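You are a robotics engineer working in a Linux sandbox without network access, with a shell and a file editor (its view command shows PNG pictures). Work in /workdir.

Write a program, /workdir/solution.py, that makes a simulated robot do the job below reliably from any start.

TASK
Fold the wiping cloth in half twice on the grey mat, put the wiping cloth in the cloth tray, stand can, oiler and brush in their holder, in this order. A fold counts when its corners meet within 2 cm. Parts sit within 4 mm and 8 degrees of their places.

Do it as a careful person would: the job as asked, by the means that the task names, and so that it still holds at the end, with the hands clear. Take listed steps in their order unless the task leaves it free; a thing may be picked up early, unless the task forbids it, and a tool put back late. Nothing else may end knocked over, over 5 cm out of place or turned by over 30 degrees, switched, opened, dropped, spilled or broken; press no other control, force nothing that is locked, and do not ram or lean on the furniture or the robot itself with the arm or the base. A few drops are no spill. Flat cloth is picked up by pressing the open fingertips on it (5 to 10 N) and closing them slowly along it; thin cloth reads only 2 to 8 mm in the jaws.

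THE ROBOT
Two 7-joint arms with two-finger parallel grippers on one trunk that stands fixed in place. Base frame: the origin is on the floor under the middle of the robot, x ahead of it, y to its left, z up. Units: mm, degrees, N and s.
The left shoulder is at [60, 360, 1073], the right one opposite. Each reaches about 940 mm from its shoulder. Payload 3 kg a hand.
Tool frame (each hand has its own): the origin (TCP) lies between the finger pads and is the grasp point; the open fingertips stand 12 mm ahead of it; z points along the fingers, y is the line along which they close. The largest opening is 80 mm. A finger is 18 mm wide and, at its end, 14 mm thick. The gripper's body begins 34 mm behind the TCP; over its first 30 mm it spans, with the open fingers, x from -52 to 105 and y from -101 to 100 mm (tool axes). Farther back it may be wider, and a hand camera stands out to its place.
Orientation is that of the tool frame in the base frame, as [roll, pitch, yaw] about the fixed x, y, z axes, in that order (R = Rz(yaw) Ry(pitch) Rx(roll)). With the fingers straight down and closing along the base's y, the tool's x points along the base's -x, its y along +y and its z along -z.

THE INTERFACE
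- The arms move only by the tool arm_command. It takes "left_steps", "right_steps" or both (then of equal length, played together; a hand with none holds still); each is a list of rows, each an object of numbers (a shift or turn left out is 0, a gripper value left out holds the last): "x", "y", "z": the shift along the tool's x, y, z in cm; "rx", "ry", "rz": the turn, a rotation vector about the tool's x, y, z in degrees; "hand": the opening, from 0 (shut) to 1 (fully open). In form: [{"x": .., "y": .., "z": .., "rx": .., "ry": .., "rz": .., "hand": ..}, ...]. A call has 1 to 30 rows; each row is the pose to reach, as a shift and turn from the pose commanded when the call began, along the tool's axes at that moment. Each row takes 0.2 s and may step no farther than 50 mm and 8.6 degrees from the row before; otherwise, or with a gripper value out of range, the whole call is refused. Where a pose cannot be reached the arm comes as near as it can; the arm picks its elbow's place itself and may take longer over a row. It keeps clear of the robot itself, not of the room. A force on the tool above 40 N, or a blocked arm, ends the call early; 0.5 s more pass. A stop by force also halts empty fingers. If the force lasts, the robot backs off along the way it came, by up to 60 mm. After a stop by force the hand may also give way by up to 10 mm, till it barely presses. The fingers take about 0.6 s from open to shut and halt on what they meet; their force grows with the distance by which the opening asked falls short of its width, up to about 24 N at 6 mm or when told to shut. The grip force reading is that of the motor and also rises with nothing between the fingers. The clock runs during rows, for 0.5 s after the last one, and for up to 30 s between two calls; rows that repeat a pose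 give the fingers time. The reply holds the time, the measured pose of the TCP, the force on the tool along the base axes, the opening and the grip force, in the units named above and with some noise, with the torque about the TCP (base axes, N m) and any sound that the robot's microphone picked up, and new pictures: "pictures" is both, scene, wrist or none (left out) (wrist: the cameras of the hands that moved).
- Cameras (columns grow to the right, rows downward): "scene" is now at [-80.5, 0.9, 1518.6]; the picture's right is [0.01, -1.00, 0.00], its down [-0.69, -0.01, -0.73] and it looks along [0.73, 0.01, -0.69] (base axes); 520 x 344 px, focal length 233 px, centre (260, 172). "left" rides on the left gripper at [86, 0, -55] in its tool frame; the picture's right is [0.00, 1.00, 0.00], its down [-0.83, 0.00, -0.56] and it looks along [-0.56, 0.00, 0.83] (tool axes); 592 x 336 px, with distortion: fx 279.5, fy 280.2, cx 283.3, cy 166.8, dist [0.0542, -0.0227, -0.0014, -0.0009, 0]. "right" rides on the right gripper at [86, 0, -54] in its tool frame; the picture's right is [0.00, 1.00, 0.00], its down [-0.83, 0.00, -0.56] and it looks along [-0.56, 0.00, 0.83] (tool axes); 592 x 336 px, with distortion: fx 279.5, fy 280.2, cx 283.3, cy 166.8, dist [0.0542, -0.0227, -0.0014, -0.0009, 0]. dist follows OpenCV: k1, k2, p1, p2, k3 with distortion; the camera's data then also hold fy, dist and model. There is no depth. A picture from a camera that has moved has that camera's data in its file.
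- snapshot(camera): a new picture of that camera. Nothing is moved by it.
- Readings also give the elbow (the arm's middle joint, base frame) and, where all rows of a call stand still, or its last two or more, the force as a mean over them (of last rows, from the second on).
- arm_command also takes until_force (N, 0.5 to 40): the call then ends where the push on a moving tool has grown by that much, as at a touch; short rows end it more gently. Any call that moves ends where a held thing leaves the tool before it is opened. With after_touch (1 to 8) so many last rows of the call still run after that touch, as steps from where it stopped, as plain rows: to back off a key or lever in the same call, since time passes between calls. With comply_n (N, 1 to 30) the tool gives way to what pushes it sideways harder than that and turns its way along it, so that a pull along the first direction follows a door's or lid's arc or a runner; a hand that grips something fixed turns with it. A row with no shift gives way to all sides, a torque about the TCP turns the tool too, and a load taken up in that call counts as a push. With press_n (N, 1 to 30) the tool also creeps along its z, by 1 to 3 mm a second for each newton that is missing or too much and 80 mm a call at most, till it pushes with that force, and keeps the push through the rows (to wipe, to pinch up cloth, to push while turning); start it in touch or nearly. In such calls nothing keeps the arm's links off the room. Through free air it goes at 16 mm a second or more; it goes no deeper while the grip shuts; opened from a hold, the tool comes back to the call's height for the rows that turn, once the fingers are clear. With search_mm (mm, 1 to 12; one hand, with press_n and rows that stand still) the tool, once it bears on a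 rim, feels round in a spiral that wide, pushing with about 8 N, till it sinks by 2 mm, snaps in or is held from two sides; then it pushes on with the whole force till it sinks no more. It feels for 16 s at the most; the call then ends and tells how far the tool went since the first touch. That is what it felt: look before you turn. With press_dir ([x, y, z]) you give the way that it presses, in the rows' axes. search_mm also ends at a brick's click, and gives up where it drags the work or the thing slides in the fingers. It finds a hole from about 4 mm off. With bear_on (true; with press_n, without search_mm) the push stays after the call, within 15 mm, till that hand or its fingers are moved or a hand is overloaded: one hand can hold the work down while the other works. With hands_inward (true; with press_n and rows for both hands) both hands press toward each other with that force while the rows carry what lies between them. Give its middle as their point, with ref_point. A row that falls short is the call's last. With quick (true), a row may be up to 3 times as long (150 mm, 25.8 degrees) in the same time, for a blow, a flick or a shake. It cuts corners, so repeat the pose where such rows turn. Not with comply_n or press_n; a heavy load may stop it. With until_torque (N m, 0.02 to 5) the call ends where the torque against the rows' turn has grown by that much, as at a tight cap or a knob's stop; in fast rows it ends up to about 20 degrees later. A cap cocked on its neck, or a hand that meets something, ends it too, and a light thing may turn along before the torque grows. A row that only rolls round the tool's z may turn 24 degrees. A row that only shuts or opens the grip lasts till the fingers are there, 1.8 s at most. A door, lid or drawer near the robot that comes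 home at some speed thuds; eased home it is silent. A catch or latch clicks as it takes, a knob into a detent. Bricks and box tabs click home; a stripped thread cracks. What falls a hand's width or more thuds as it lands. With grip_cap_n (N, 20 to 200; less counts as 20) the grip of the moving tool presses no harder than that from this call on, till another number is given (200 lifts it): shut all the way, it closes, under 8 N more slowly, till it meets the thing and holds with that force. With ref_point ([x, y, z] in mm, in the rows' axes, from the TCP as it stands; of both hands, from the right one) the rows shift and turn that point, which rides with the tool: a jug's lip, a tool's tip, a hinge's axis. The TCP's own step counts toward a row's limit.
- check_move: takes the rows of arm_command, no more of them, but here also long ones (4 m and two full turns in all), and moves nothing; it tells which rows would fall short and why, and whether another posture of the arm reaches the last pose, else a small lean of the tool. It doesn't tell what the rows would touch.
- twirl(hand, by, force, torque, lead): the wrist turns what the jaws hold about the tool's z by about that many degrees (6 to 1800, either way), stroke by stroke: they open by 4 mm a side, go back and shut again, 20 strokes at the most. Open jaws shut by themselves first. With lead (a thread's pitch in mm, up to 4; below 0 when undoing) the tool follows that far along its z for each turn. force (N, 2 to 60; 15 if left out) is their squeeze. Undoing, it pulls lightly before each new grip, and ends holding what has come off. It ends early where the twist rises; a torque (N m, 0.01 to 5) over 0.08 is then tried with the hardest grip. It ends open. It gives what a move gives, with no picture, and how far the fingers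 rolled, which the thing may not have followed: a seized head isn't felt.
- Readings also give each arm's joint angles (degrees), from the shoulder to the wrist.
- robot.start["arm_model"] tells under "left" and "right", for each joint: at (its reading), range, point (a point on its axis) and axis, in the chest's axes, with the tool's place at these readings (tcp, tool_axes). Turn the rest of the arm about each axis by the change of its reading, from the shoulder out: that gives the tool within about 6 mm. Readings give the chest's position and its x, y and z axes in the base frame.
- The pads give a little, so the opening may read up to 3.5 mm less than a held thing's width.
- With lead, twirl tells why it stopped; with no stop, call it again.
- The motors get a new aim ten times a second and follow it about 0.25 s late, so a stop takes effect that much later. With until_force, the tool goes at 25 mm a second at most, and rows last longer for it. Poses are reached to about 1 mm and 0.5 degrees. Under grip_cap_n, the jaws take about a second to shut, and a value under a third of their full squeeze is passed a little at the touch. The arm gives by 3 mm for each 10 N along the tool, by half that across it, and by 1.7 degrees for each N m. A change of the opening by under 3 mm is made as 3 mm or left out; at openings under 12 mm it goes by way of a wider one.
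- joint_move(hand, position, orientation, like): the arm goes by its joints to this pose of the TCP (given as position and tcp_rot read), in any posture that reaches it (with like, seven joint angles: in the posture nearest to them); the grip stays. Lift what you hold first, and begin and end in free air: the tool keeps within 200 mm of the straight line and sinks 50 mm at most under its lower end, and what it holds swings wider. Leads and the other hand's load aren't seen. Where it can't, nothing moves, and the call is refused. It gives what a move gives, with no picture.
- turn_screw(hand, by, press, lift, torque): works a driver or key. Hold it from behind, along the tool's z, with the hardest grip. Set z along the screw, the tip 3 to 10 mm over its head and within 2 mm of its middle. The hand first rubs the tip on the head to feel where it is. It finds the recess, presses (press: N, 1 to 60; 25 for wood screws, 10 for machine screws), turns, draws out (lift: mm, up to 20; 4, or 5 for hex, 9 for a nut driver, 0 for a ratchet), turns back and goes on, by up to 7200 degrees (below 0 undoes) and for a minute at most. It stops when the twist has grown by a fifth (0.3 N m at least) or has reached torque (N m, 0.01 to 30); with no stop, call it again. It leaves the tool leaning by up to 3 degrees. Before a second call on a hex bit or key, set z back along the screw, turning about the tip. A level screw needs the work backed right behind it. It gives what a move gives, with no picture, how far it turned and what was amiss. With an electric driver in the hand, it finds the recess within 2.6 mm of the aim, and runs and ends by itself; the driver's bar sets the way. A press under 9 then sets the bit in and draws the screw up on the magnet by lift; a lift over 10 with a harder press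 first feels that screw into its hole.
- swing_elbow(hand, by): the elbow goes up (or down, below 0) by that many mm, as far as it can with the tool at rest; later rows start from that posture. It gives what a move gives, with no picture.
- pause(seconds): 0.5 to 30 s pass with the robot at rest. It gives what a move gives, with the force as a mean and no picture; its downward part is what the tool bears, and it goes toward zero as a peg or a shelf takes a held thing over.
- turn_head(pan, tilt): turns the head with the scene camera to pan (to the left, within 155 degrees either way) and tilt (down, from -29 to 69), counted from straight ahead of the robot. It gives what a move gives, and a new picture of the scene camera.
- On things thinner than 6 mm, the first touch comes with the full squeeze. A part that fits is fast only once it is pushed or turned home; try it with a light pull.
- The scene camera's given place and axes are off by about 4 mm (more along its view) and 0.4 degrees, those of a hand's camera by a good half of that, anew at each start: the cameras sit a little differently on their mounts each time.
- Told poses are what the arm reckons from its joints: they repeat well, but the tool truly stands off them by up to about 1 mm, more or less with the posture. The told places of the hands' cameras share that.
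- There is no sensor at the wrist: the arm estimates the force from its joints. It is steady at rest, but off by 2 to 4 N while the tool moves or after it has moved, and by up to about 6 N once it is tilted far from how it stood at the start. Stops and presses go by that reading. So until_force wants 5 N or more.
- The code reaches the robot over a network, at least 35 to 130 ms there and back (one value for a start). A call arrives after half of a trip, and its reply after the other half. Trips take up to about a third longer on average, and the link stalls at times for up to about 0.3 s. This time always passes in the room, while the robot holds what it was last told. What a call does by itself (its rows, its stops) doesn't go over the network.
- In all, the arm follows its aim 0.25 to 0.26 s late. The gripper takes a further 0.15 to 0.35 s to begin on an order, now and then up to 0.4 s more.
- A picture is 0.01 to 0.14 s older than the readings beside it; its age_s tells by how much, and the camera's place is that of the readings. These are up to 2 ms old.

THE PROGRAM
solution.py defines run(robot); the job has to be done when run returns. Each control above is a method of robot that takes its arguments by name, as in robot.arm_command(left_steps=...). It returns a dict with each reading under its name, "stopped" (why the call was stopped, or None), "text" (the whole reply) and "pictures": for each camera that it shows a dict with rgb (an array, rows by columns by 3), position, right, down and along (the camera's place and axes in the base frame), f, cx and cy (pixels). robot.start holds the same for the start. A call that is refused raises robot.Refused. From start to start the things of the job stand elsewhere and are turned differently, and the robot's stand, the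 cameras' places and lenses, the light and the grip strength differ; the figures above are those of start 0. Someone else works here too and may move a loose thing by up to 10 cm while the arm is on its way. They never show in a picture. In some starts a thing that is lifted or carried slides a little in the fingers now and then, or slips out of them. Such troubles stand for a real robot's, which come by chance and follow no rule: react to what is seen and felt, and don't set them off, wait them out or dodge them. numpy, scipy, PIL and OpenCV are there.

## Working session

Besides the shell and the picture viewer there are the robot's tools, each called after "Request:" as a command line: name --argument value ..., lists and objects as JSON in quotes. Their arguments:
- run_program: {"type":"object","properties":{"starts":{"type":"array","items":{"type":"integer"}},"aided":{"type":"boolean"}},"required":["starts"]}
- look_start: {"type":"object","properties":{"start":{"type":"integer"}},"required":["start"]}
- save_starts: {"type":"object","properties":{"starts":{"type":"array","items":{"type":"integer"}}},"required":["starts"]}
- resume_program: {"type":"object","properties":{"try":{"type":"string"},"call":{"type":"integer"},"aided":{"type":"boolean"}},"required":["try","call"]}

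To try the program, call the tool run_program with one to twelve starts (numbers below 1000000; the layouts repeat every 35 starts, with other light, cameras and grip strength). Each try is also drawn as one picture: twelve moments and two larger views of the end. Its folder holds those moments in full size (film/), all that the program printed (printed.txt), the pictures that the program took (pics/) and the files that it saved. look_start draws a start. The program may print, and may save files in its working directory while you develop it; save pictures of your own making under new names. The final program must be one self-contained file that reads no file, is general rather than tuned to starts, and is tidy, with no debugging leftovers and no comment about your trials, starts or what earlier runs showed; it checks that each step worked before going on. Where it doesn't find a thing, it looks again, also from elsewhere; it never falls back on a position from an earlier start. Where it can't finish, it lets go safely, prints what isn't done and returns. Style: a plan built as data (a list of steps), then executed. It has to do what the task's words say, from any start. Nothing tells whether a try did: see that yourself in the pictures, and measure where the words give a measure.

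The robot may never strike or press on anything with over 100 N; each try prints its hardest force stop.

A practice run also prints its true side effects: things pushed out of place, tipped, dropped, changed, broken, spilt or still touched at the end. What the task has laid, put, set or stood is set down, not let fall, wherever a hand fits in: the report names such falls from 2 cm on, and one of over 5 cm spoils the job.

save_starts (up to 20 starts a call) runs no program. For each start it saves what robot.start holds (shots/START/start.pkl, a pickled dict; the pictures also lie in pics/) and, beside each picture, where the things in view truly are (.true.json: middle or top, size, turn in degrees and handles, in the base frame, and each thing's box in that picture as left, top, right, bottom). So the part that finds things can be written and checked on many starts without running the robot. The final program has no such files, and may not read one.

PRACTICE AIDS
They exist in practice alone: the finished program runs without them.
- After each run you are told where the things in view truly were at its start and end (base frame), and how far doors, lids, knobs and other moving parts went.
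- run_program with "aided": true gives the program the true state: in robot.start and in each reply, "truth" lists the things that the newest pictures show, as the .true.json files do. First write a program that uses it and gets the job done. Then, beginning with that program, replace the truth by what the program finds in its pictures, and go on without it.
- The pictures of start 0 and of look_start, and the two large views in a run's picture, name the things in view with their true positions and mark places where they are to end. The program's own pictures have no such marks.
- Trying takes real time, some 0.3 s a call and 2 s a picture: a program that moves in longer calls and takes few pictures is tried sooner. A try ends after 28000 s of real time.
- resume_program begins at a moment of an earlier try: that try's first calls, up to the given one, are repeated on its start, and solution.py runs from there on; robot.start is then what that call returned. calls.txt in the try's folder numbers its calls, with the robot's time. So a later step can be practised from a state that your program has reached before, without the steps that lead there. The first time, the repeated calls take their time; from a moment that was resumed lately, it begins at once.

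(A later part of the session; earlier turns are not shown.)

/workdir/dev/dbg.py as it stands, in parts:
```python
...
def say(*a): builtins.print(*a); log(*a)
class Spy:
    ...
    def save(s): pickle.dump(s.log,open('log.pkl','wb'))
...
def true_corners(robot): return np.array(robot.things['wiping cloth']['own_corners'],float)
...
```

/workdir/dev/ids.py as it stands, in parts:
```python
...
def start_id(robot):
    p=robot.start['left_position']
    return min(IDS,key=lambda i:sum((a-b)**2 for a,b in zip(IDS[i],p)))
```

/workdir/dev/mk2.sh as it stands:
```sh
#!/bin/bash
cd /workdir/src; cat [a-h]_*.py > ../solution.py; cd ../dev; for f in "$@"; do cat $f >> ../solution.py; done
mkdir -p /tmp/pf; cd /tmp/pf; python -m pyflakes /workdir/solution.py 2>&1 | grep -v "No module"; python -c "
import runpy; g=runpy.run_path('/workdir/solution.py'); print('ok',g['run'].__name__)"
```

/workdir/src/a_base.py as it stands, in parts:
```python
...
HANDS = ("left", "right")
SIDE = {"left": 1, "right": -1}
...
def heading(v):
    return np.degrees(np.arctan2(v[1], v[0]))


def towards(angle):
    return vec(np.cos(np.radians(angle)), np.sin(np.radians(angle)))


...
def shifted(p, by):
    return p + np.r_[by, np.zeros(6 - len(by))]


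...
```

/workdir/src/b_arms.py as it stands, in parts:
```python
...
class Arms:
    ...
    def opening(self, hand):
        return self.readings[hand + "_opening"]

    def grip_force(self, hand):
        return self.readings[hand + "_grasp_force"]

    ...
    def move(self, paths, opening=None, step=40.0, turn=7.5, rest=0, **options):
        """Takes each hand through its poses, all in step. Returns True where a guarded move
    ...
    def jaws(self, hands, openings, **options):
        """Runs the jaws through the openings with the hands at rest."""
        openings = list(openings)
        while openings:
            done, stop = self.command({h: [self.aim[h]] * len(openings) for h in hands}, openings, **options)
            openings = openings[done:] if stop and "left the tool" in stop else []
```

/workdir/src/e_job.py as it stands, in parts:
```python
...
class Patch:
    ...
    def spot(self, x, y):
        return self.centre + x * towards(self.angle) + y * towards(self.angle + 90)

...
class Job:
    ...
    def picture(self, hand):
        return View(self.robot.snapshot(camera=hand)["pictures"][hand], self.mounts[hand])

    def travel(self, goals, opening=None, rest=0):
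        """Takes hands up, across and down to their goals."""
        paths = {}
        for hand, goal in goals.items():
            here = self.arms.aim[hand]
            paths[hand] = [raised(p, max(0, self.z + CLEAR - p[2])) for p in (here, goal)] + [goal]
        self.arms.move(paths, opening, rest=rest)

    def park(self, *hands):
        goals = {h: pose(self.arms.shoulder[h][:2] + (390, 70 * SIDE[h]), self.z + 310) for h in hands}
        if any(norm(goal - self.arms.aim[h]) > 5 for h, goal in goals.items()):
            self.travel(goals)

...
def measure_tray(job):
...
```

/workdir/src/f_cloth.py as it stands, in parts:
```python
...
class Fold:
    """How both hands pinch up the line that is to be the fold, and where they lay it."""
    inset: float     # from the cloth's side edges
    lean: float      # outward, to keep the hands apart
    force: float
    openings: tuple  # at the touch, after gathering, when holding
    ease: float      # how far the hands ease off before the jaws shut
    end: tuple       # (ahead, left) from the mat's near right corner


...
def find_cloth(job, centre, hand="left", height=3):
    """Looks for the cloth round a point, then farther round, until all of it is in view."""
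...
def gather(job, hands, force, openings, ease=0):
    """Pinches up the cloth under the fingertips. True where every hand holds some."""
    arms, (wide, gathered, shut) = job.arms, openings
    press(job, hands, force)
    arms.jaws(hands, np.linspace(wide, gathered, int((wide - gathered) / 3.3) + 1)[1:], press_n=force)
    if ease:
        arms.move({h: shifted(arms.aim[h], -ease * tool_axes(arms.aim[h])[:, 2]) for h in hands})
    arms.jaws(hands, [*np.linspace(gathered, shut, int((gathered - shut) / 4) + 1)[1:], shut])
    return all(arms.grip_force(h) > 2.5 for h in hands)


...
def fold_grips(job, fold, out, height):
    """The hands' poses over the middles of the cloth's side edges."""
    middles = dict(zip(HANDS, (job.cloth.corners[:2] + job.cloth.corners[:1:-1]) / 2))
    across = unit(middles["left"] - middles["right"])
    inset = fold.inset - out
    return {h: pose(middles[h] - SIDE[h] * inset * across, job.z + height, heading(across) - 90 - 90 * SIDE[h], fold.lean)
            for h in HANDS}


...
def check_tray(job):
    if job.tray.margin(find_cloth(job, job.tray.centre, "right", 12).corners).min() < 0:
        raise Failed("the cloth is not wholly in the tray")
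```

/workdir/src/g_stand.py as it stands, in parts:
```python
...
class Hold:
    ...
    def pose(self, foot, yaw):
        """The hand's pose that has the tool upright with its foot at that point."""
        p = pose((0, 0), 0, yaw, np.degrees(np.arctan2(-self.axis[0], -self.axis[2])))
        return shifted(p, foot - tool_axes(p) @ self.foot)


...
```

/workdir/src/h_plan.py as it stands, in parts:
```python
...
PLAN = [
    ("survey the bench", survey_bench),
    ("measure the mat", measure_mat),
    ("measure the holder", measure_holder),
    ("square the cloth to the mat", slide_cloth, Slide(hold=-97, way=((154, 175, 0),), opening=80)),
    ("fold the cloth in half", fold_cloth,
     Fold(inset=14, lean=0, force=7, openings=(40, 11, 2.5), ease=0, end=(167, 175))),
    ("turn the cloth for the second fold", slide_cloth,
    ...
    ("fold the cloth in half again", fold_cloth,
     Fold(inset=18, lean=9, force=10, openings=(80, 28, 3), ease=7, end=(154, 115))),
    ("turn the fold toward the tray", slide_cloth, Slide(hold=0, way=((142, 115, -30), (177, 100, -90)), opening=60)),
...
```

```bash
cd /workdir; for k in 0 1 2 3; do echo == $k; grep  "^CLOTH\|^HOVER\|^GATHER" runs/022_start$k/log.txt | tr -s ' ' | cut -c1-220; done; sed -n '/STEP fold the cloth in half again/,$p' runs/022_start3/log.txt | grep "^\[" | grep -v "picture\|travel" | tr -s ' '| cut -c1-200 | head -50
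```

```text
== 0
CLOTH [603.1 325.1 631.6 32.6 922.7 78.1 898.6 337.9] [294.7 277.4] 5.6 TRUE [604 327 741 633 33 741 926 79 741 899 343 741]
CLOTH [562.1 305.7 569.9 12. 863.6 28. 854.3 315.6] [293.2 290.8] 2.1 TRUE [561 308 741 571 12 741 864 27 741 854 320 741]
HOVER [563.8 308.2 572.8 11.6 865.3 28.9 854.2 317.9] 0.96 moved [ 1.7 2.5 2.9 -0.4 1.7 0.8 -0.1 2.2] TRUE [561 308 741 571 12 741 864 27 741 854 320 741]
GATHER True [(2.4, 24.0), (2.4, 23.9)]
CLOTH [593.7 305.9 592.8 9. 740.7 11.5 743. 302.4] [148.6 293.9] -0.3 TRUE [594 308 743 594 9 743 599 10 741 599 309 741]
CLOTH [565.4 194.6 559.7 46.2 856.3 40.5 860.5 188.6] [295.9 148.3] -1.4 TRUE [561 47 743 859 43 742 857 47 741 559 52 741]
HOVER [565.3 188.5 561.4 47.6 858.5 42.8 861.9 188.5] 0.94 moved [-0.1 -6.1 1.7 1.4 2.2 2.2 1.5 -0.1] TRUE [561 47 743 859 43 742 857 47 741 559 52 741]
GATHER True [(4.8, 7.1), (5.6, 8.6)]
CLOTH [599.1 171.4 595. 19.4 743.5 22.3 744.4 167.2] [146.9 148.5] -0.6 TRUE [596 23 746 610 18 741 604 22 743 596 27 744]
CLOTH [654.9 156. 665.1 7.7 808.1 11. 809.4 154.8] [148.7 146.1] 1.1 TRUE [661 157 746 655 143 741 659 150 743 664 158 744]
CLOTH [655.8 157.5 667.1 11.6 808.8 16.4 810.5 157.7] [148.2 143.7] 1.4 TRUE [661 157 746 655 143 741 659 150 743 664 158 744]
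GATHER True [(5.6, 10.6)]
CLOTH [ 744.5 -48.5 746.5 -184. 878. -204.4 894.8 -61.7] [141.9 139.3] -4.9 TRUE [746 -50 750 746 -48 745 746 -51 747 748 -50 749]
== 1
CLOTH [602.1 325.3 630.7 33.2 921.6 79.1 896.8 338.5] [294.3 277.1] 5.7 TRUE [604 327 741 633 33 741 926 79 741 899 343 741]
CLOTH [561.2 305.6 568.7 12.3 862. 27.6 853. 315.8] [292.8 290.8] 2.1 TRUE [561 307 741 570 12 741 864 26 741 854 320 741]
HOVER [563.2 308.1 569.9 12.4 866.2 28.3 854. 318.6] 0.92 moved [2. 2.5 1.1 0. 4.1 0.6 1. 2.8] TRUE [561 307 741 570 12 741 864 26 741 854 320 741]
GATHER True [(3.4, 2.9), (2.7, 11.7)]
CLOTH [592.8 307.4 589.6 10.8 737.2 12.4 740.2 301.3] [147.5 292.8] -0.7 TRUE [593 309 743 592 10 743 595 11 741 596 310 741]
CLOTH [563.4 195.8 557.9 47.4 854.4 43.9 856. 191.1] [294.6 147.8] -1.0 TRUE [560 48 743 858 46 743 857 49 741 559 51 741]
HOVER [563.6 196.3 557.5 49.1 859.4 45.6 859.5 192.5] 0.9 moved [ 0.2 0.5 -0.5 1.7 5. 1.6 3.5 1.4] TRUE [560 48 743 858 46 743 857 49 741 559 51 741]
GATHER True [(4.4, 3.4), (5.1, 5.8)]
CLOTH [596.6 176.1 591. 22.9 742.7 18.4 739.7 162.5] [147.7 148.7] -2.0 TRUE [593 23 745 603 28 741 600 30 742 594 24 744]
CLOTH [657.8 154.8 663.1 2.5 813. 18.4 807.3 157.1] [150. 145.6] 2.8 TRUE [659 156 745 664 146 741 666 149 742 660 155 744]
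CLOTH [658.6 155.5 664.7 4.8 815. 23.6 806.4 158.1] [149.4 142.8] 3.5 TRUE [659 156 745 664 146 741 666 149 742 660 155 744]
GATHER True [(5.1, 8.1)]
CLOTH [ 719.7 -77.6 745.7 -208.6 884. -198.3 886.1 -60.1] [152.9 135.1] 5.2 TRUE [721 -77 748 744 -59 745 746 -59 747 741 -57 749]
== 2
CLOTH [601.5 324.7 631.2 31.8 923.3 78.5 897.6 339.5] [295.7 278.3] 5.8 TRUE [604 327 741 633 33 741 926 79 741 899 343 741]
CLOTH [558.4 304.5 566.7 9.4 861. 25.4 851.6 315.8] [294.1 292.9] 2.2 TRUE [559 306 741 568 11 741 861 25 741 852 319 741]
HOVER [558.9 306. 571.6 9.7 861.2 25.4 853.2 317.2] 0.92 moved [ 0.5 1.5 4.9 0.2 0.2 -0.1 1.6 1.4] TRUE [559 306 741 568 11 741 861 25 741 852 319 741]
GATHER False [(2.4, 31.8), (3.2, 2.1)]
CLOTH [562.9 305.8 571.4 11.3 856.5 26.4 849.6 313.4] [286.1 290.8] 1.9 TRUE [564 308 741 573 13 741 858 26 741 851 317 741]
HOVER [563.2 308. 576. 11.6 856.8 26.3 851.4 315.4] 0.99 moved [ 0.3 2.2 4.5 0.4 0.3 -0.1 1.8 2. ] TRUE [564 308 741 573 13 741 858 26 741 851 317 741]
GATHER True [(3.1, 3.2), (3.1, 2.7)]
CLOTH [591.5 306. 590. 7.8 737.4 10.1 739.6 302.1] [147.7 295.1] -0.3 TRUE [593 308 743 592 8 743 594 10 741 595 309 741]
CLOTH [561.1 194.2 554.2 45.4 854.2 40.5 854.8 188. ] [296.8 148.2] -1.2 TRUE [557 47 743 856 43 742 854 44 741 556 49 741]
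HOVER [559.3 194.5 558.4 46.7 855.1 41.5 857.1 190.9] 0.8 moved [-1.8 0.3 4.2 1.4 1. 1. 2.3 2.9] TRUE [557 47 743 856 43 742 854 44 741 556 49 741]
GATHER True [(4.2, 7.5), (5.3, 11.2)]
CLOTH [594.3 166.7 590.8 13.4 739.5 20.5 738.1 165.6] [146.2 149.2] 0.4 TRUE [599 15 746 606 22 741 595 27 743 591 26 744]
CLOTH [654.5 153.6 665.7 4.7 811.3 10. 807.5 152.3] [149.3 145.8] 1.9 TRUE [656 149 746 661 142 741 667 153 743 666 157 744]
CLOTH [654.6 151.5 664.9 10. 809.5 15.5 806.4 152.4] [148.2 139.4] 2.0 TRUE [656 149 746 661 142 741 667 153 743 666 157 744]
GATHER True [(4.1, 11.4)]
CLOTH [ 735.1 -62.6 738.7 -210.3 884.8 -208.9 887.1 -74.4] [149.1 141.1] -0.9 TRUE [738 -74 750 737 -65 746 741 -61 747 743 -71 748]
== 3
CLOTH [600.4 326.1 630.5 32.1 923.5 79.5 897.6 341.2] [296.8 279.3] 5.9 TRUE [604 327 741 633 33 741 926 79 741 899 343 741]
CLOTH [557.7 304.5 566.1 8.7 861.7 25.4 851.8 315.3] [295.1 293. ] 2.2 TRUE [560 306 741 569 10 741 862 24 741 853 317 741]
HOVER [559.5 306.6 568.6 8.3 863.9 26.2 854.9 317.3] 0.96 moved [ 1.7 2.2 2.4 -0.4 2.2 0.8 3.1 1.9] TRUE [560 306 741 569 10 741 862 24 741 853 317 741]
GATHER False [(3.4, 0.4), (2.5, 21.9)]
CLOTH [562.2 307. 570.3 11.5 857.7 26.7 851.1 313.8] [288.3 291.4] 1.8 TRUE [564 308 741 573 12 741 859 26 741 852 316 741]
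HOVER [563.5 308.8 572.4 10.7 859.9 26.9 853.5 315.5] 0.99 moved [ 1.4 1.9 2.1 -0.8 2.3 0.2 2.4 1.7] TRUE [564 308 741 573 12 741 859 26 741 852 316 741]
GATHER False [(3.4, 0.4), (3.0, 3.3)]
CLOTH [564.2 306.7 572.6 11.5 855.6 24.3 852. 312.4] [285.5 291.7] 1.5 TRUE [566 307 741 575 12 741 857 23 741 854 313 741]
HOVER [565.6 308.1 575.2 10.4 857.8 24.1 854.8 313.7] 1.0 moved [ 1.4 1.4 2.6 -1.2 2.2 -0.2 2.8 1.2] TRUE [566 307 741 575 12 741 857 23 741 854 313 741]
GATHER True [(2.5, 22.0), (2.5, 21.8)]
CLOTH [587.1 306.6 589.9 8. 739. 11.1 737.7 306.4] [149.9 297. ] 0.4 TRUE [590 307 743 593 8 743 597 10 741 595 309 741]
CLOTH [559.5 195.7 555.6 46.4 855. 43.4 857.1 193.2] [298.5 149.6] -0.7 TRUE [559 47 743 857 45 742 855 49 741 557 53 741]
HOVER [559.2 188.6 557.2 46.4 858.6 44.5 860.6 193.5] 0.94 moved [-0.2 -7.1 1.7 0. 3.6 1.1 3.5 0.3] TRUE [559 47 743 857 45 742 855 49 741 557 53 741]
GATHER True [(5.2, 7.0), (5.0, 5.6)]
CLOTH [595.8 174.6 591.8 23. 744.3 24.6 745.1 171.4] [150.9 149.2] -0.6 TRUE [595 25 746 609 21 741 601 28 743 594 28 744]
CLOTH [651.3 155.6 661.7 5. 807.9 8.6 807.7 158.1] [151.4 150.2] 1.6 TRUE [657 155 746 653 141 741 660 150 743 660 157 744]
CLOTH [651.9 153.7 663.1 7.3 806.9 10.5 807.7 158.8] [149.9 147.5] 1.8 TRUE [657 155 746 653 141 741 660 150 743 660 157 744]
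GATHER True [(3.4, 18.8)]
CLOTH [ 731.1 -44. 745.1 -195.3 882.7 -188.8 883.6 -45.4] [145.1 147.5] 1.8 TRUE [733 -60 750 733 -49 745 739 -45 747 739 -42 748]
[91] fold_cloth>pinch_fold t=213.2 | l [710. 173.1 762.2 -90.7 9.2 0. ] F[0.4, -1.5, -0.1] o=80.0 g=0.1 | r [708.2 64.3 762.6 89.4 9. 0. ] F[-1.6, -1.5, -0.4] o=80.0 g=0.1 
[92] press>lift t=214.5 | l [709.6 173. 756.1 -90.7 9.2 0. ] F[-0.8, -0.5, 1.3] o=80.0 g=0.1 stopped in row 4 (left hand): the force on the tool changed by as much as was asked; the commanded pose now
[93] press>lift t=216.0 | r [708.6 64.6 756.5 89.4 9. 0. ] F[-0.2, -0.7, 1.7] o=80.0 g=0.0 stopped in row 4 (right hand): the force on the tool changed by as much as was asked; the commanded pose now 
[94] gather>press>jaws t=217.4 | l [710.8 172.3 755.6 -90.7 9.1 0.1] F[-2.8, 0.3, 10.0] o=80.0 g=0.1 | r [708.8 64.6 755.7 89.3 9.1 -0.1] F[-2.9, -2.2, 8.6] o=80.0 g=0.0 
[95] g>gather>jaws t=221.6 | l [710.7 171.6 755.5 -90.6 9. 0.3] F[-1.9, -0.2, 10.3] o=26.2 g=0.6 | r [708.5 66.1 756. 89.3 9.3 -0.2] F[-1.0, 0.0, 9.7] o=26.8 g=1.7 
[96] g>gather t=223.0 | l [709.1 172.8 756.8 -90.5 9. -0.2] F[-0.8, -0.5, 0.4] o=25.9 g=0.1 | r [708.2 64.1 756.6 89.3 9.2 -0.1] F[-2.2, -0.2, 1.8] o=26.2 g=0.0 
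[97] g>gather>jaws t=226.6 | l [710. 172.7 757. -90.6 9. -0.2] F[0.0, -0.4, 0.2] o=5.2 g=7.0 | r [708.2 64. 756.8 89.3 9.1 -0.1] F[0.2, 0.5, 0.0] o=5.0 g=5.6 
[98] fold_cloth>lift t=228.3 | l [709.1 173.4 826.5 -90.6 9. -0.3] F[-0.5, -1.6, 0.8] o=5.2 g=7.3 | r [708.3 64.3 826.2 89.3 9.1 -0. ] F[-1.8, -0.4, 0.4] o=5.0 g=5.5 
[99] fold_cloth t=233.5 | l [514.3 153.7 812.7 -90.1 9.1 0.3] F[-0.3, 0.5, 0.4] o=5.2 g=7.8 | r [513.9 44. 813.7 90. 8.8 0. ] F[-0.8, 0.2, -1.5] o=5.0 g=6.1 
[100] fold_cloth t=238.5 | l [710.6 153. 766.8 -90.1 9.1 0.3] F[0.0, 0.4, -0.1] o=5.2 g=7.0 | r [711. 43.8 766.3 90.1 8.8 -0.2] F[-2.6, -0.1, 0.6] o=5.0 g=6.0 
[101] fold_cloth>let_go>jaws t=240.1 | l [710.6 153. 766.8 -90.1 9.1 0.3] F[-0.1, 0.3, -0.2] o=30.1 g=0.1 | r [711.1 43.8 766.3 90. 8.9 0.3] F[-2.2, 0.8, 0.6] o=29.8 g=0.0 
[102] fold_cloth>let_go t=241.6 | l [715.9 153.3 826. -90.1 9. 0.2] F[-0.7, -0.7, -0.8] o=30.1 g=0.1 | r [715.4 43.4 825.9 90.1 8.9 0.2] F[-1.3, -0.7, -1.5] o=29.8 g=0.1 
[107] press>lift t=256.7 | l [670.1 98.5 756.7 -0.8 0.1 -0. ] F[-0.8, -1.6, 1.1] o=60.1 g=0.1 stopped in row 5 (left hand): the force on the tool changed by as much as was asked; the commanded pose no
[108] slide_cloth>press>jaws t=258.1 | l [670.4 98.3 756.2 -0.8 0.1 -0. ] F[-1.2, -0.3, 5.7] o=60.1 g=0.0 
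[109] slide_cloth t=262.4 | l [733.2 83.1 755.9 -89.9 -0. -0.1] F[-2.0, -2.4, 6.1] o=60.1 g=0.0 
[110] slide_cloth>lift t=263.5 | l [732.8 83.9 797.1 -89.9 -0. -0.1] F[0.2, -1.3, -0.7] o=60.1 g=0.1 
[119] press>lift t=285.3 | r [734.9 24.2 756.1 1.7 -0. 0.2] F[-2.9, -1.4, -1.1] o=43.9 g=0.1 stopped in row 5 (right hand): the force on the tool changed by as much as was asked; the commanded pose no
[120] gather>press>jaws t=286.8 | r [735.4 24. 755. 1.7 0.1 0.4] F[-0.8, 1.9, 5.4] o=43.9 g=0.3 
[121] g>gather>jaws t=289.9 | r [736.1 23.3 757.3 1.8 0.3 0.3] F[-3.1, 0.0, 1.3] o=14.2 g=0.4 stopped in row 9 (right hand): the held thing left the tool; the commanded pose is now the measured one
[122] g>gather>jaws t=292.0 | r [735.9 23. 756.1 1.8 0.3 0.3] F[-2.2, -1.8, 2.1] o=3.4 g=18.8 
[123] put_in_tray t=298.3 | r [ 813.9 -170.9 768.9 -0. 4.2 -14.9] F[-0.6, 1.4, 1.9] o=3.4 g=18.6 
[124] put_in_tray>jaws t=299.9 | r [ 813.9 -170.8 769. -0. 4.2 -14.9] F[-0.6, 1.2, 1.9] o=25.3 g=0.0 
[125] put_in_tray t=302.6 | r [ 813.6 -156.1 847.6 -0. 4.2 -14.8] F[0.2, 0.9, 1.7] o=25.3 g=0.2 
```

```bash
cd /workdir/dev; for k in 0 1 2 3; do ls ../runs/022_start$k/pics | grep png | tail -7 | tr '\n' ' '; echo; done; cat > last.py <<'E'
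import sys,glob,os
from PIL import Image, ImageDraw
# last.py run idx(comma, negative) crop-scale
run=sys.argv[1]; idx=[int(i) for i in sys.argv[2].split(',')]; box=eval(sys.argv[3]) if len(sys.argv)>3 else (196,30,396,230); sc=float(sys.argv[4]) if len(sys.argv)>4 else 2
ds=sorted(glob.glob(f'/workdir/runs/{run}*'),key=lambda d:int(d.split('start')[1])); W,H=int((box[2]-box[0])*sc),int((box[3]-box[1])*sc)
n=len(ds)*len(idx); cols=int(sys.argv[5]) if len(sys.argv)>5 else min(len(ds),max(1,1700//W)); im=Image.new('RGB',(W*cols,H*-(-n//cols))); k=0
for i in idx:
    for d in ds:
        f=sorted(glob.glob(d+'/pics/*.png'))[i]; a=Image.open(f).convert('RGB').crop(box).resize((W,H),Image.LANCZOS)
        ImageDraw.Draw(a).text((3,3),d.split('_')[-1]+' '+os.path.basename(f),fill=(255,0,0)); im.paste(a,(k%cols*W,k//cols*H)); k+=1
im.save('/workdir/pics/m.png')
E
python last.py 022 -5,-2,-1 "(216,50,356,190)" 2.8; cd ..; grep -h "^\[12\] shut" runs/01[345]*/log.txt | grep -o "o=[0-9.]* g=[0-9.]*" | tr '\n' ';' | cut -c1-900
```

```text
077_left.png 078_right.png 097_left.png 106_left.png 109_right.png 112_right.png 124_right.png 
078_left.png 079_right.png 097_left.png 106_left.png 109_right.png 112_right.png 124_right.png 
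095_left.png 096_right.png 114_left.png 123_left.png 126_right.png 128_right.png 141_right.png 
114_left.png 115_right.png 132_left.png 140_left.png 144_right.png 146_right.png 158_right.png 
o=3.6 g=0.4;o=4.0 g=3.7;o=3.4 g=0.5;o=3.1 g=3.8;o=3.2 g=2.5;o=3.2 g=2.4;o=3.4 g=0.9;o=3.8 g=3.5;o=3.1 g=2.3;o=3.1 g=2.8;o=3.4 g=1.6;o=3.0 g=4.4;o=3.1 g=3.2;o=3.1 g=3.1;o=3.2 g=4.3;o=3.2 g=2.8;o=3.1 g=1.7;o=3.1 g=4.9;o=3.5 g=3.0;o=3.0 g=4.7;o=3.2 g=1.5;o=3.2 g=1.8;o=3.1 g=3.9;o=3.1 g=4.9;o=3.2 g=1.2;o=3.1 g=3.5;o=3.3 g=1.8;o=3.4 g=0.0;o=3.1 g=2.7;o=3.1 g=2.8;o=3.1 g=4.0;o=3.4 g=1.6;o=3.2 g=1.3;o=3.2 g=2.3;o=3.0 g=4.6;o=3.2 g=3.9;o=3.1 g=1.1;o=3.1 g=4.0;o=3.5 g=3.0;o=3.0 g=5.2;o=3.2 g=1.7;o=3.2 g=3.2;o=2.7 g=10.3;o=3.1 g=1.7;o=2.7 g=9.5;o=2.7 g=6.9;o=2.7 g=10.7;o=2.7 g=10.0;o=3.1 g=3.5;o=3.1 g=3.6;o=2.4 g=29.8;o=3.1 g=1.4;o=3.1 g=3.2;o=2.3 g=40.0;o=2.8 g=10.2;o=3.2 g=2.1;o=3.1 g=3.2;o=2.7 g=12.4;o=2.5 g=21.7;o=3.5 g=0.9;
```

View /workdir/pics/m.png

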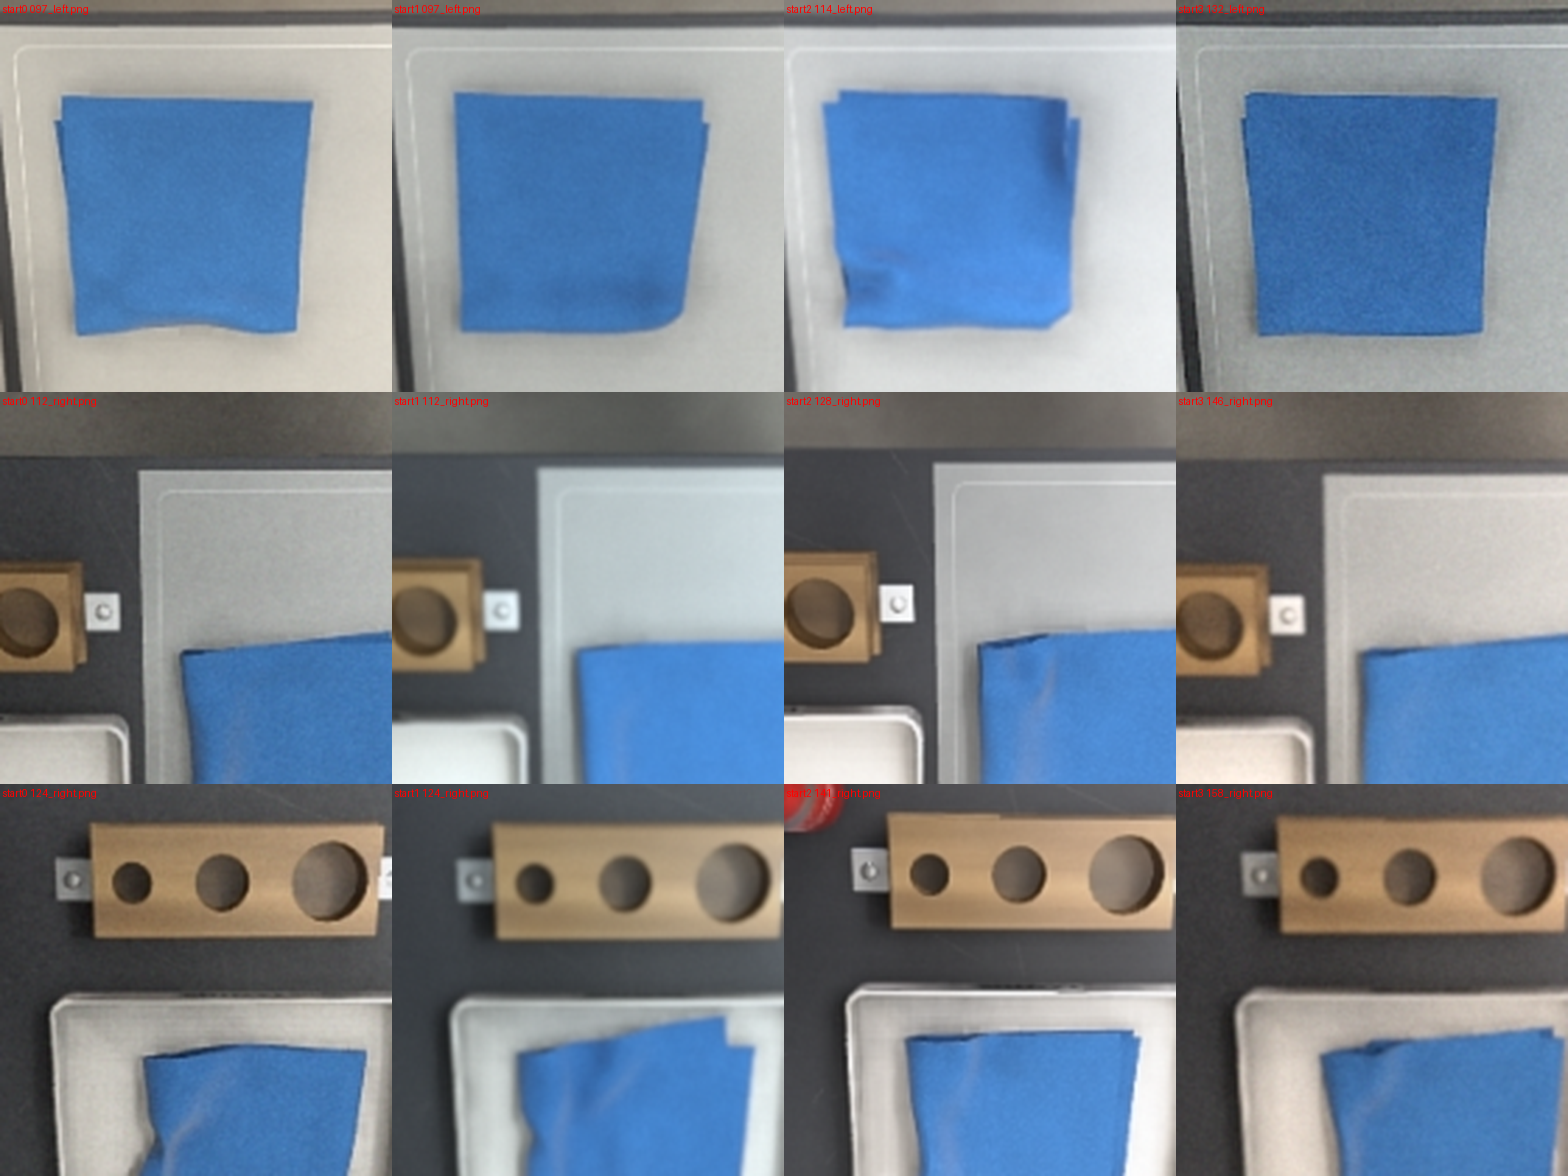

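```bash
cd /workdir/dev; cat ids.py | cut -c1-400; for k in 3 5 7 9 6 8; do tail -2 ../runs/015_start$k/printed.txt | cut -c1-100; done
```

```text
IDS={0: [527.5, 128.0, 1034.2], 1: [560.4, 165.5, 1065.5], 2: [653.1, 208.6, 1005.0], 3: [635.2, 157.5, 1010.9], 4: [588.1, 133.8, 1079.0], 5: [554.1, 203.6, 1062.0], 6: [642.9, 141.1, 1044.4], 7: [515.0, 104.1, 1028.1], 8: [541.1, 210.8, 1032.2], 9: [521.4, 182.8, 1042.0], 10: [647.0, 138.7, 1033.3], 11: [517.0, 165.7, 1094.7], 12: [529.7, 129.2, 1093.2], 13: [488.6, 189.7, 1029.2], 14: [605.9, 1
def start_id(robot):
    p=robot.start['left_position']
    return min(IDS,key=lambda i:sum((a-b)**2 for a,b in zip(IDS[i],p)))
grab 3.1/0 14 14
tray [14] 607,15 607,25 604,29 598,22 0.26 763
4.2/5 11.0/27 > 4.2 11.0 gath 25 19 19 21 hang 133 148 172 172
fold2 [97] 588,30 582,54 560,123 552,101 0.29 768
grab 2.0/0 11 11
tray [11] 597,23 606,29 602,32 596,24 0.26 761
4.5/5 4.2/6 > 4.5 4.2 gath 30 29 27 18 hang 129 132 134 158
fold2 [49] 596,26 608,24 603,28 571,56 0.27 762
grab 5.1/13 14 17
tray [17] 744,-59 742,-45 747,-42 744,-58 0.26 773
grab 5.5/12 9 10
tray [10] 746,-59 754,-53 754,-53 750,-59 0.25 771
```

```bash
cd /workdir/src; python - <<'E'
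s=open('f_cloth.py').read()
s=s.replace('''    inset: float     # from the cloth's side edges
''','''    inset: float     # from the cloth's side edges
    short: float     # of the cloth's middle line: laying it down draws the lower half in
''')
s=s.replace('''    inset = fold.inset - out
    return {h: pose(middles[h] - SIDE[h] * inset * across, job.z + height, heading(across) - 90 - 90 * SIDE[h], fold.lean)
            for h in HANDS}
''','''    angle = heading(across) - 90
    return {h: pose(middles[h] + SIDE[h] * (out - fold.inset) * across - fold.short * towards(angle),
                    job.z + height, angle - 90 * SIDE[h], fold.lean) for h in HANDS}
''')
s=s.replace("return all(arms.grip_force(h) > 2.5 for h in hands)","return all(arms.grip_force(h) > 1.5 or arms.opening(h) > shut + 0.4 for h in hands)")
s=s.replace('''    arms.jaws(hands, [*np.linspace(gathered, shut, int((gathered - shut) / 4) + 1)[1:], shut])''','''    arms.jaws(hands, [*np.linspace(gathered, shut, max(1, int((gathered - shut) / 4.5)) + 1)[1:], shut])''')
open('f_cloth.py','w').write(s)
s=open('h_plan.py').read()
s=s.replace("Fold(inset=14, lean","Fold(inset=14, short=1, lean").replace("Fold(inset=18, lean","Fold(inset=17, short=4, lean")
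open('h_plan.py','w').write(s)
E
cd ../dev; cat > e15.py <<'E'
UPTO=9
def offs(robot):
    c=true_corners(robot); u=c-c.mean(0); return ' '.join(f'{a:.0f},{b:.0f}' for a,b in u[:,:2])
def carry2(job,mode,inset,wide,gath,ease,shut,f,roll=0):
    arms=job.arms; job.park('left'); measure_tray(job)
    cloth=find_cloth(job,job.cloth.centre,'right',6); tray=job.tray; before=offs(job.robot)
    yaw=90*(mode=='along')
    grip=pose(cloth.spot(0,inset-cloth.size[1]/2),job.z+28,cloth.angle+yaw,0,roll)
    job.travel({'right':grip},wide,rest=1)
    gather(job,['right'],f,(wide,gath,shut),ease); job.picture('right'); o=(arms.opening('right'),round(arms.grip_force('right')))
    def P(xy,h,ang,fwd,tip): return pose(xy,job.z+h,ang+90,-tip,-fwd) if yaw else pose(xy,job.z+h,ang,fwd,-tip)
    path=[P(grip[:2]+(5,-5),50,cloth.angle,0,0),P(grip[:2]+(25,-25),65,cloth.angle,0,10 if yaw else 0)]
    pts=((-26,75,65,0,15),(-6,10,52,3,10),(-3,-55,30,4,0)) if yaw else ((-26,75,65,0,0),(-6,20,52,3,5),(-3,-40,32,4,15))
    path+=[P(tray.spot(x,y),h,tray.angle,fwd,tip) for x,y,h,fwd,tip in pts]
    arms.move({'right':path[:3]},step=10); job.picture('right')
    arms.move({'right':path[3:]},step=10)
    arms.jaws(['right'],[30 if yaw else 25]*3)
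    arms.move({'right':[shifted(path[-1],(0,-3,10)),shifted(path[-1],(0,10,78))]},step=10)
    check_tray(job); say(before,'>',o,'>',offs(job.robot))
def setup(job):
    global put_in_tray
    k=start_id(job.robot)
    v={0:('along',12,60,26,6,5,8),1:('along',12,50,22,5,5,8),2:('along',12,70,30,7,5,10),3:('along',20,60,26,6,5,8),
       4:('along',6,60,26,6,5,8),5:('along',12,60,18,0,5,8),6:('along',12,80,34,8,6,10),7:('along',12,44,16,0,4,8),
       8:('along',12,60,26,6,7,14),9:('across',4,40,16,0,4,8,7)}[k]
    say(v); put_in_tray=lambda j:carry2(j,*v); PLAN[8]=('put',put_in_tray)
E
./mk2.sh dbg.py ids.py e15.py
```

```text
ok run
```

Request:
run_program --starts '[0,1,2,3,4,5,6,7,8,9]' --aided true

```text
start 0: the program ran to its end; ended at 219 s after 96 calls; force stops 0; side effects: ck cloth is still touched; picture: runs/023_start0/film.png
truly, at the start (base frame, mm): wiping cloth middle [765.0, 195.0, 742.0], its own corners [[604.0, 327.0, 741.0], [633.0, 33.0, 741.0], [926.0, 79.0, 741.0], [899.0, 343.0, 741.0]], 95% lying open; grey mat top [760.0, 200.0, 740.0], turned -90.0 degrees; cloth tray top [818.0, -135.0, 744.0], turned -90.0 degrees; cleaner can middle [654.0, -308.0, 802.0], turned -65.0 degrees; oiler middle [858.0, -324.0, 792.0], turned -79.0 degrees; dusting brush middle [785.0, -331.0, 799.0], turned -78.0 degrees
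truly, at the end (base frame, mm): wiping cloth middle [759.0, 39.0, 766.0], its own corners [[708.0, 102.0, 745.0], [705.0, 96.0, 741.0], [708.0, 101.0, 742.0], [708.0, 106.0, 742.0]], 15% lying open; grey mat top [760.0, 200.0, 740.0], turned -90.0 degrees; cloth tray top [818.0, -135.0, 744.0], turned -90.0 degrees; cleaner can middle [654.0, -308.0, 802.0], turned -65.0 degrees; oiler middle [858.0, -324.0, 792.0], turned -79.0 degrees; dusting brush middle [785.0, -331.0, 799.0], turned -78.0 degrees; cloth tray middle [818.0, -135.0, 755.0], turned -90.0 degrees
('along', 12, 60, 26, 6, 5, 8)
ERROR put Failed("a pose is out of the arm's reach")
fold 4 148 294 turn 4 fold 13 144 149 turn 13

start 1: the program ran to its end; ended at 232 s after 96 calls; force stops 0; side effects: ck cloth is still touched; picture: runs/023_start1/film.png
truly, at the start (base frame, mm): wiping cloth middle [765.0, 195.0, 742.0], its own corners [[604.0, 327.0, 741.0], [633.0, 33.0, 741.0], [926.0, 79.0, 741.0], [899.0, 343.0, 741.0]], 95% lying open; grey mat top [760.0, 200.0, 740.0], turned -90.0 degrees; cloth tray top [818.0, -135.0, 744.0], turned -90.0 degrees; cleaner can middle [628.0, -323.0, 802.0], turned -94.0 degrees; oiler middle [731.0, -333.0, 792.0], turned -125.0 degrees; dusting brush middle [849.0, -315.0, 799.0], turned -89.0 degrees; cloth tray middle [818.0, -135.0, 755.0], turned -90.0 degrees
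truly, at the end (base frame, mm): wiping cloth middle [758.0, 30.0, 757.0], its own corners [[678.0, 80.0, 746.0], [690.0, 85.0, 741.0], [695.0, 93.0, 742.0], [683.0, 94.0, 744.0]], 22% lying open; grey mat top [760.0, 200.0, 740.0], turned -90.0 degrees; cloth tray top [818.0, -135.0, 744.0], turned -90.0 degrees; cleaner can middle [628.0, -323.0, 802.0], turned -94.0 degrees; oiler middle [731.0, -333.0, 792.0], turned -125.0 degrees; dusting brush middle [849.0, -315.0, 799.0], turned -89.0 degrees; cloth tray middle [818.0, -135.0, 755.0], turned -90.0 degrees
('along', 12, 50, 22, 5, 5, 8)
GATHER False [(4.1, 0.1)]
ERROR put Failed("a pose is out of the arm's reach")
fold 4 147 293 turn 4 fold 15 145 151 turn 15

start 2: the program ran to its end; ended at 229 s after 96 calls; force stops 0; side effects: ck cloth is still touched; picture: runs/023_start2/film.png
truly, at the start (base frame, mm): wiping cloth middle [765.0, 195.0, 742.0], its own corners [[604.0, 327.0, 741.0], [633.0, 33.0, 741.0], [926.0, 79.0, 741.0], [899.0, 343.0, 741.0]], 95% lying open; grey mat top [760.0, 200.0, 740.0], turned -90.0 degrees; cloth tray top [818.0, -135.0, 744.0], turned -90.0 degrees; cleaner can middle [600.0, -264.0, 802.0], turned -120.0 degrees; oiler middle [651.0, -328.0, 792.0], turned -87.0 degrees; dusting brush middle [716.0, -311.0, 799.0], turned -97.0 degrees; cloth tray middle [818.0, -135.0, 755.0], turned -90.0 degrees
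truly, at the end (base frame, mm): wiping cloth middle [766.0, 14.0, 767.0], its own corners [[693.0, 40.0, 746.0], [691.0, 48.0, 741.0], [690.0, 60.0, 743.0], [691.0, 48.0, 744.0]], 18% lying open; grey mat top [760.0, 200.0, 740.0], turned -90.0 degrees; cloth tray top [818.0, -135.0, 744.0], turned -90.0 degrees; cleaner can middle [600.0, -264.0, 802.0], turned -120.0 degrees; oiler middle [651.0, -328.0, 792.0], turned -87.0 degrees; dusting brush middle [716.0, -311.0, 799.0], turned -97.0 degrees; cloth tray middle [818.0, -135.0, 755.0], turned -90.0 degrees
('along', 12, 70, 30, 7, 5, 10)
ERROR put Failed("a pose is out of the arm's reach")
fold 4 148 295 turn 4 fold 15 152 148 turn 15

start 3: the program ran to its end; ended at 234 s after 96 calls; force stops 0; side effects: ck cloth is still touched; picture: runs/023_start3/film.png
truly, at the start (base frame, mm): wiping cloth middle [765.0, 195.0, 742.0], its own corners [[604.0, 327.0, 741.0], [633.0, 33.0, 741.0], [926.0, 79.0, 741.0], [899.0, 343.0, 741.0]], 95% lying open; grey mat top [760.0, 200.0, 740.0], turned -90.0 degrees; cloth tray top [818.0, -135.0, 744.0], turned -90.0 degrees; cleaner can middle [596.0, -336.0, 802.0], turned -70.0 degrees; oiler middle [828.0, -326.0, 792.0], turned -91.0 degrees; dusting brush middle [704.0, -327.0, 799.0], turned -98.0 degrees; cloth tray middle [818.0, -135.0, 755.0], turned -90.0 degrees
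truly, at the end (base frame, mm): wiping cloth middle [748.0, 39.0, 764.0], its own corners [[671.0, 67.0, 746.0], [675.0, 77.0, 741.0], [669.0, 84.0, 743.0], [669.0, 75.0, 744.0]], 18% lying open; grey mat top [760.0, 200.0, 740.0], turned -90.0 degrees; cloth tray top [818.0, -135.0, 744.0], turned -90.0 degrees; cleaner can middle [596.0, -336.0, 802.0], turned -70.0 degrees; oiler middle [828.0, -326.0, 792.0], turned -91.0 degrees; dusting brush middle [704.0, -327.0, 799.0], turned -98.0 degrees; cloth tray middle [818.0, -135.0, 755.0], turned -90.0 degrees
('along', 20, 60, 26, 6, 5, 8)
ERROR put Failed("a pose is out of the arm's reach")
fold 4 149 296 turn 4 fold 12 150 149 turn 12

start 4: the program ran to its end; ended at 238 s after 97 calls; force stops 0; side effects: ck cloth is still touched; picture: runs/023_start4/film.png
truly, at the start (base frame, mm): wiping cloth middle [765.0, 195.0, 742.0], its own corners [[604.0, 327.0, 741.0], [633.0, 33.0, 741.0], [926.0, 79.0, 741.0], [899.0, 343.0, 741.0]], 95% lying open; grey mat top [760.0, 200.0, 740.0], turned -90.0 degrees; cloth tray top [818.0, -135.0, 744.0], turned -90.0 degrees; cleaner can middle [586.0, -308.0, 802.0], turned -89.0 degrees; oiler middle [734.0, -287.0, 792.0], turned -116.0 degrees; dusting brush middle [706.0, -337.0, 799.0], turned -56.0 degrees; cloth tray middle [818.0, -135.0, 755.0], turned -90.0 degrees
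truly, at the end (base frame, mm): wiping cloth middle [762.0, 22.0, 761.0], its own corners [[680.0, 49.0, 747.0], [679.0, 58.0, 741.0], [683.0, 70.0, 743.0], [684.0, 70.0, 744.0]], 21% lying open; grey mat top [760.0, 200.0, 740.0], turned -90.0 degrees; cloth tray top [818.0, -135.0, 744.0], turned -90.0 degrees; cleaner can middle [586.0, -308.0, 802.0], turned -89.0 degrees; oiler middle [734.0, -287.0, 792.0], turned -116.0 degrees; dusting brush middle [706.0, -337.0, 799.0], turned -56.0 degrees; cloth tray middle [818.0, -135.0, 755.0], turned -90.0 degrees
('along', 6, 60, 26, 6, 5, 8)
GATHER False [(4.7, 0.7)]
ERROR put Failed("a pose is out of the arm's reach")
fold 4 147 292 turn 4 fold 17 149 148 turn 17

start 5: the program ran to its end; ended at 217 s after 95 calls; force stops 0; side effects: ck cloth is still touched; picture: runs/023_start5/film.png
truly, at the start (base frame, mm): wiping cloth middle [765.0, 195.0, 742.0], its own corners [[604.0, 327.0, 741.0], [633.0, 33.0, 741.0], [926.0, 79.0, 741.0], [899.0, 343.0, 741.0]], 95% lying open; grey mat top [760.0, 200.0, 740.0], turned -90.0 degrees; cloth tray top [818.0, -135.0, 744.0], turned -90.0 degrees; cleaner can middle [646.0, -328.0, 802.0], turned -85.0 degrees; oiler middle [732.0, -332.0, 792.0], turned -68.0 degrees; dusting brush middle [739.0, -285.0, 799.0], turned -76.0 degrees
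truly, at the end (base frame, mm): wiping cloth middle [754.0, 35.0, 760.0], its own corners [[676.0, 66.0, 746.0], [679.0, 79.0, 741.0], [678.0, 93.0, 743.0], [677.0, 72.0, 744.0]], 19% lying open; grey mat top [760.0, 200.0, 740.0], turned -90.0 degrees; cloth tray top [818.0, -135.0, 744.0], turned -90.0 degrees; cleaner can middle [646.0, -328.0, 802.0], turned -85.0 degrees; oiler middle [732.0, -332.0, 792.0], turned -68.0 degrees; dusting brush middle [739.0, -285.0, 799.0], turned -76.0 degrees; cloth tray middle [818.0, -135.0, 755.0], turned -90.0 degrees
('along', 12, 60, 18, 0, 5, 8)
ERROR put Failed("a pose is out of the arm's reach")
fold 4 148 294 turn 4 fold 20 152 148 turn 19

start 6: the program ran to its end; ended at 224 s after 96 calls; force stops 0; side effects: ck cloth is still touched; picture: runs/023_start6/film.png
truly, at the start (base frame, mm): wiping cloth middle [765.0, 195.0, 742.0], its own corners [[604.0, 327.0, 741.0], [633.0, 33.0, 741.0], [926.0, 79.0, 741.0], [899.0, 343.0, 741.0]], 95% lying open; grey mat top [760.0, 200.0, 740.0], turned -90.0 degrees; cloth tray top [818.0, -135.0, 744.0], turned -90.0 degrees; cleaner can middle [593.0, -320.0, 802.0], turned -77.0 degrees; oiler middle [790.0, -349.0, 792.0], turned -107.0 degrees; dusting brush middle [780.0, -280.0, 799.0], turned -112.0 degrees; cloth tray middle [818.0, -135.0, 755.0], turned -90.0 degrees
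truly, at the end (base frame, mm): wiping cloth middle [763.0, 26.0, 770.0], its own corners [[696.0, 49.0, 745.0], [701.0, 67.0, 741.0], [702.0, 75.0, 743.0], [698.0, 72.0, 745.0]], 15% lying open; grey mat top [760.0, 200.0, 740.0], turned -90.0 degrees; cloth tray top [818.0, -135.0, 744.0], turned -90.0 degrees; cleaner can middle [593.0, -320.0, 802.0], turned -77.0 degrees; oiler middle [790.0, -349.0, 792.0], turned -107.0 degrees; dusting brush middle [780.0, -280.0, 799.0], turned -112.0 degrees; cloth tray middle [818.0, -135.0, 755.0], turned -90.0 degrees
('along', 12, 80, 34, 8, 6, 10)
ERROR put Failed("a pose is out of the arm's reach")
fold 4 149 296 turn 5 fold 18 144 152 turn 18

start 7: the program ran to its end; ended at 225 s after 95 calls; force stops 0; side effects: ck cloth is still touched; picture: runs/023_start7/film.png
truly, at the start (base frame, mm): wiping cloth middle [765.0, 195.0, 742.0], its own corners [[604.0, 327.0, 741.0], [633.0, 33.0, 741.0], [926.0, 79.0, 741.0], [899.0, 343.0, 741.0]], 95% lying open; grey mat top [760.0, 200.0, 740.0], turned -90.0 degrees; cloth tray top [818.0, -135.0, 744.0], turned -90.0 degrees; cleaner can middle [611.0, -287.0, 802.0], turned -114.0 degrees; oiler middle [692.0, -314.0, 792.0], turned -59.0 degrees; dusting brush middle [764.0, -346.0, 799.0], turned -54.0 degrees
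truly, at the end (base frame, mm): wiping cloth middle [752.0, 48.0, 756.0], its own corners [[675.0, 93.0, 746.0], [669.0, 100.0, 741.0], [672.0, 103.0, 743.0], [678.0, 100.0, 744.0]], 21% lying open; grey mat top [760.0, 200.0, 740.0], turned -90.0 degrees; cloth tray top [818.0, -135.0, 744.0], turned -90.0 degrees; cleaner can middle [611.0, -287.0, 802.0], turned -114.0 degrees; oiler middle [692.0, -314.0, 792.0], turned -59.0 degrees; dusting brush middle [764.0, -346.0, 799.0], turned -54.0 degrees; cloth tray middle [818.0, -135.0, 755.0], turned -90.0 degrees
('along', 12, 44, 16, 0, 4, 8)
ERROR put Failed("a pose is out of the arm's reach")
fold 4 148 293 turn 4 fold 10 147 147 turn 10

start 8: the program ran to its end; ended at 223 s after 97 calls; force stops 0; side effects: ck cloth is still touched; picture: runs/023_start8/film.png
truly, at the start (base frame, mm): wiping cloth middle [765.0, 195.0, 742.0], its own corners [[604.0, 327.0, 741.0], [633.0, 33.0, 741.0], [926.0, 79.0, 741.0], [899.0, 343.0, 741.0]], 95% lying open; grey mat top [760.0, 200.0, 740.0], turned -90.0 degrees; cloth tray top [818.0, -135.0, 744.0], turned -90.0 degrees; cleaner can middle [646.0, -303.0, 802.0], turned -76.0 degrees; oiler middle [798.0, -352.0, 792.0], turned -103.0 degrees; dusting brush middle [818.0, -302.0, 799.0], turned -71.0 degrees; cloth tray middle [818.0, -135.0, 755.0], turned -90.0 degrees
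truly, at the end (base frame, mm): wiping cloth middle [784.0, -20.0, 768.0], its own corners [[706.0, 25.0, 746.0], [717.0, 27.0, 741.0], [714.0, 35.0, 741.0], [717.0, 39.0, 741.0]], 19% lying open; grey mat top [760.0, 200.0, 740.0], turned -90.0 degrees; cloth tray top [818.0, -135.0, 744.0], turned -90.0 degrees; cleaner can middle [646.0, -303.0, 802.0], turned -76.0 degrees; oiler middle [798.0, -352.0, 792.0], turned -103.0 degrees; dusting brush middle [818.0, -302.0, 799.0], turned -71.0 degrees; cloth tray middle [818.0, -135.0, 755.0], turned -90.0 degrees
('along', 12, 60, 26, 6, 7, 14)
ERROR put Failed("a pose is out of the arm's reach")
fold 5 147 293 turn 6 fold 23 145 146 turn 23

start 9: the program ran to its end; ended at 232 s after 103 calls; force stops 0; side effects: none; picture: runs/023_start9/film.png
truly, at the start (base frame, mm): wiping cloth middle [765.0, 195.0, 742.0], its own corners [[604.0, 327.0, 741.0], [633.0, 33.0, 741.0], [926.0, 79.0, 741.0], [899.0, 343.0, 741.0]], 95% lying open; grey mat top [760.0, 200.0, 740.0], turned -90.0 degrees; cloth tray top [818.0, -135.0, 744.0], turned -90.0 degrees; cleaner can middle [641.0, -308.0, 802.0], turned -69.0 degrees; oiler middle [719.0, -327.0, 792.0], turned -75.0 degrees; dusting brush middle [799.0, -278.0, 799.0], turned -113.0 degrees
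truly, at the end (base frame, mm): wiping cloth middle [810.0, -117.0, 747.0], its own corners [[743.0, -56.0, 751.0], [742.0, -36.0, 745.0], [739.0, -31.0, 747.0], [748.0, -53.0, 749.0]], 28% lying open; grey mat top [760.0, 200.0, 740.0], turned -90.0 degrees; cloth tray top [818.0, -135.0, 744.0], turned -90.0 degrees; cleaner can middle [641.0, -308.0, 802.0], turned -69.0 degrees; oiler middle [719.0, -327.0, 792.0], turned -75.0 degrees; dusting brush middle [799.0, -278.0, 799.0], turned -113.0 degrees
('across', 4, 40, 16, 0, 4, 8, 7)
0,-5 -4,-5 -4,9 8,0 > (6.2, 9) > 0,-12 -1,8 -4,13 5,-9
fold 5 147 291 turn 6 fold 15 153 149 turn 15 put 26 145 156
```

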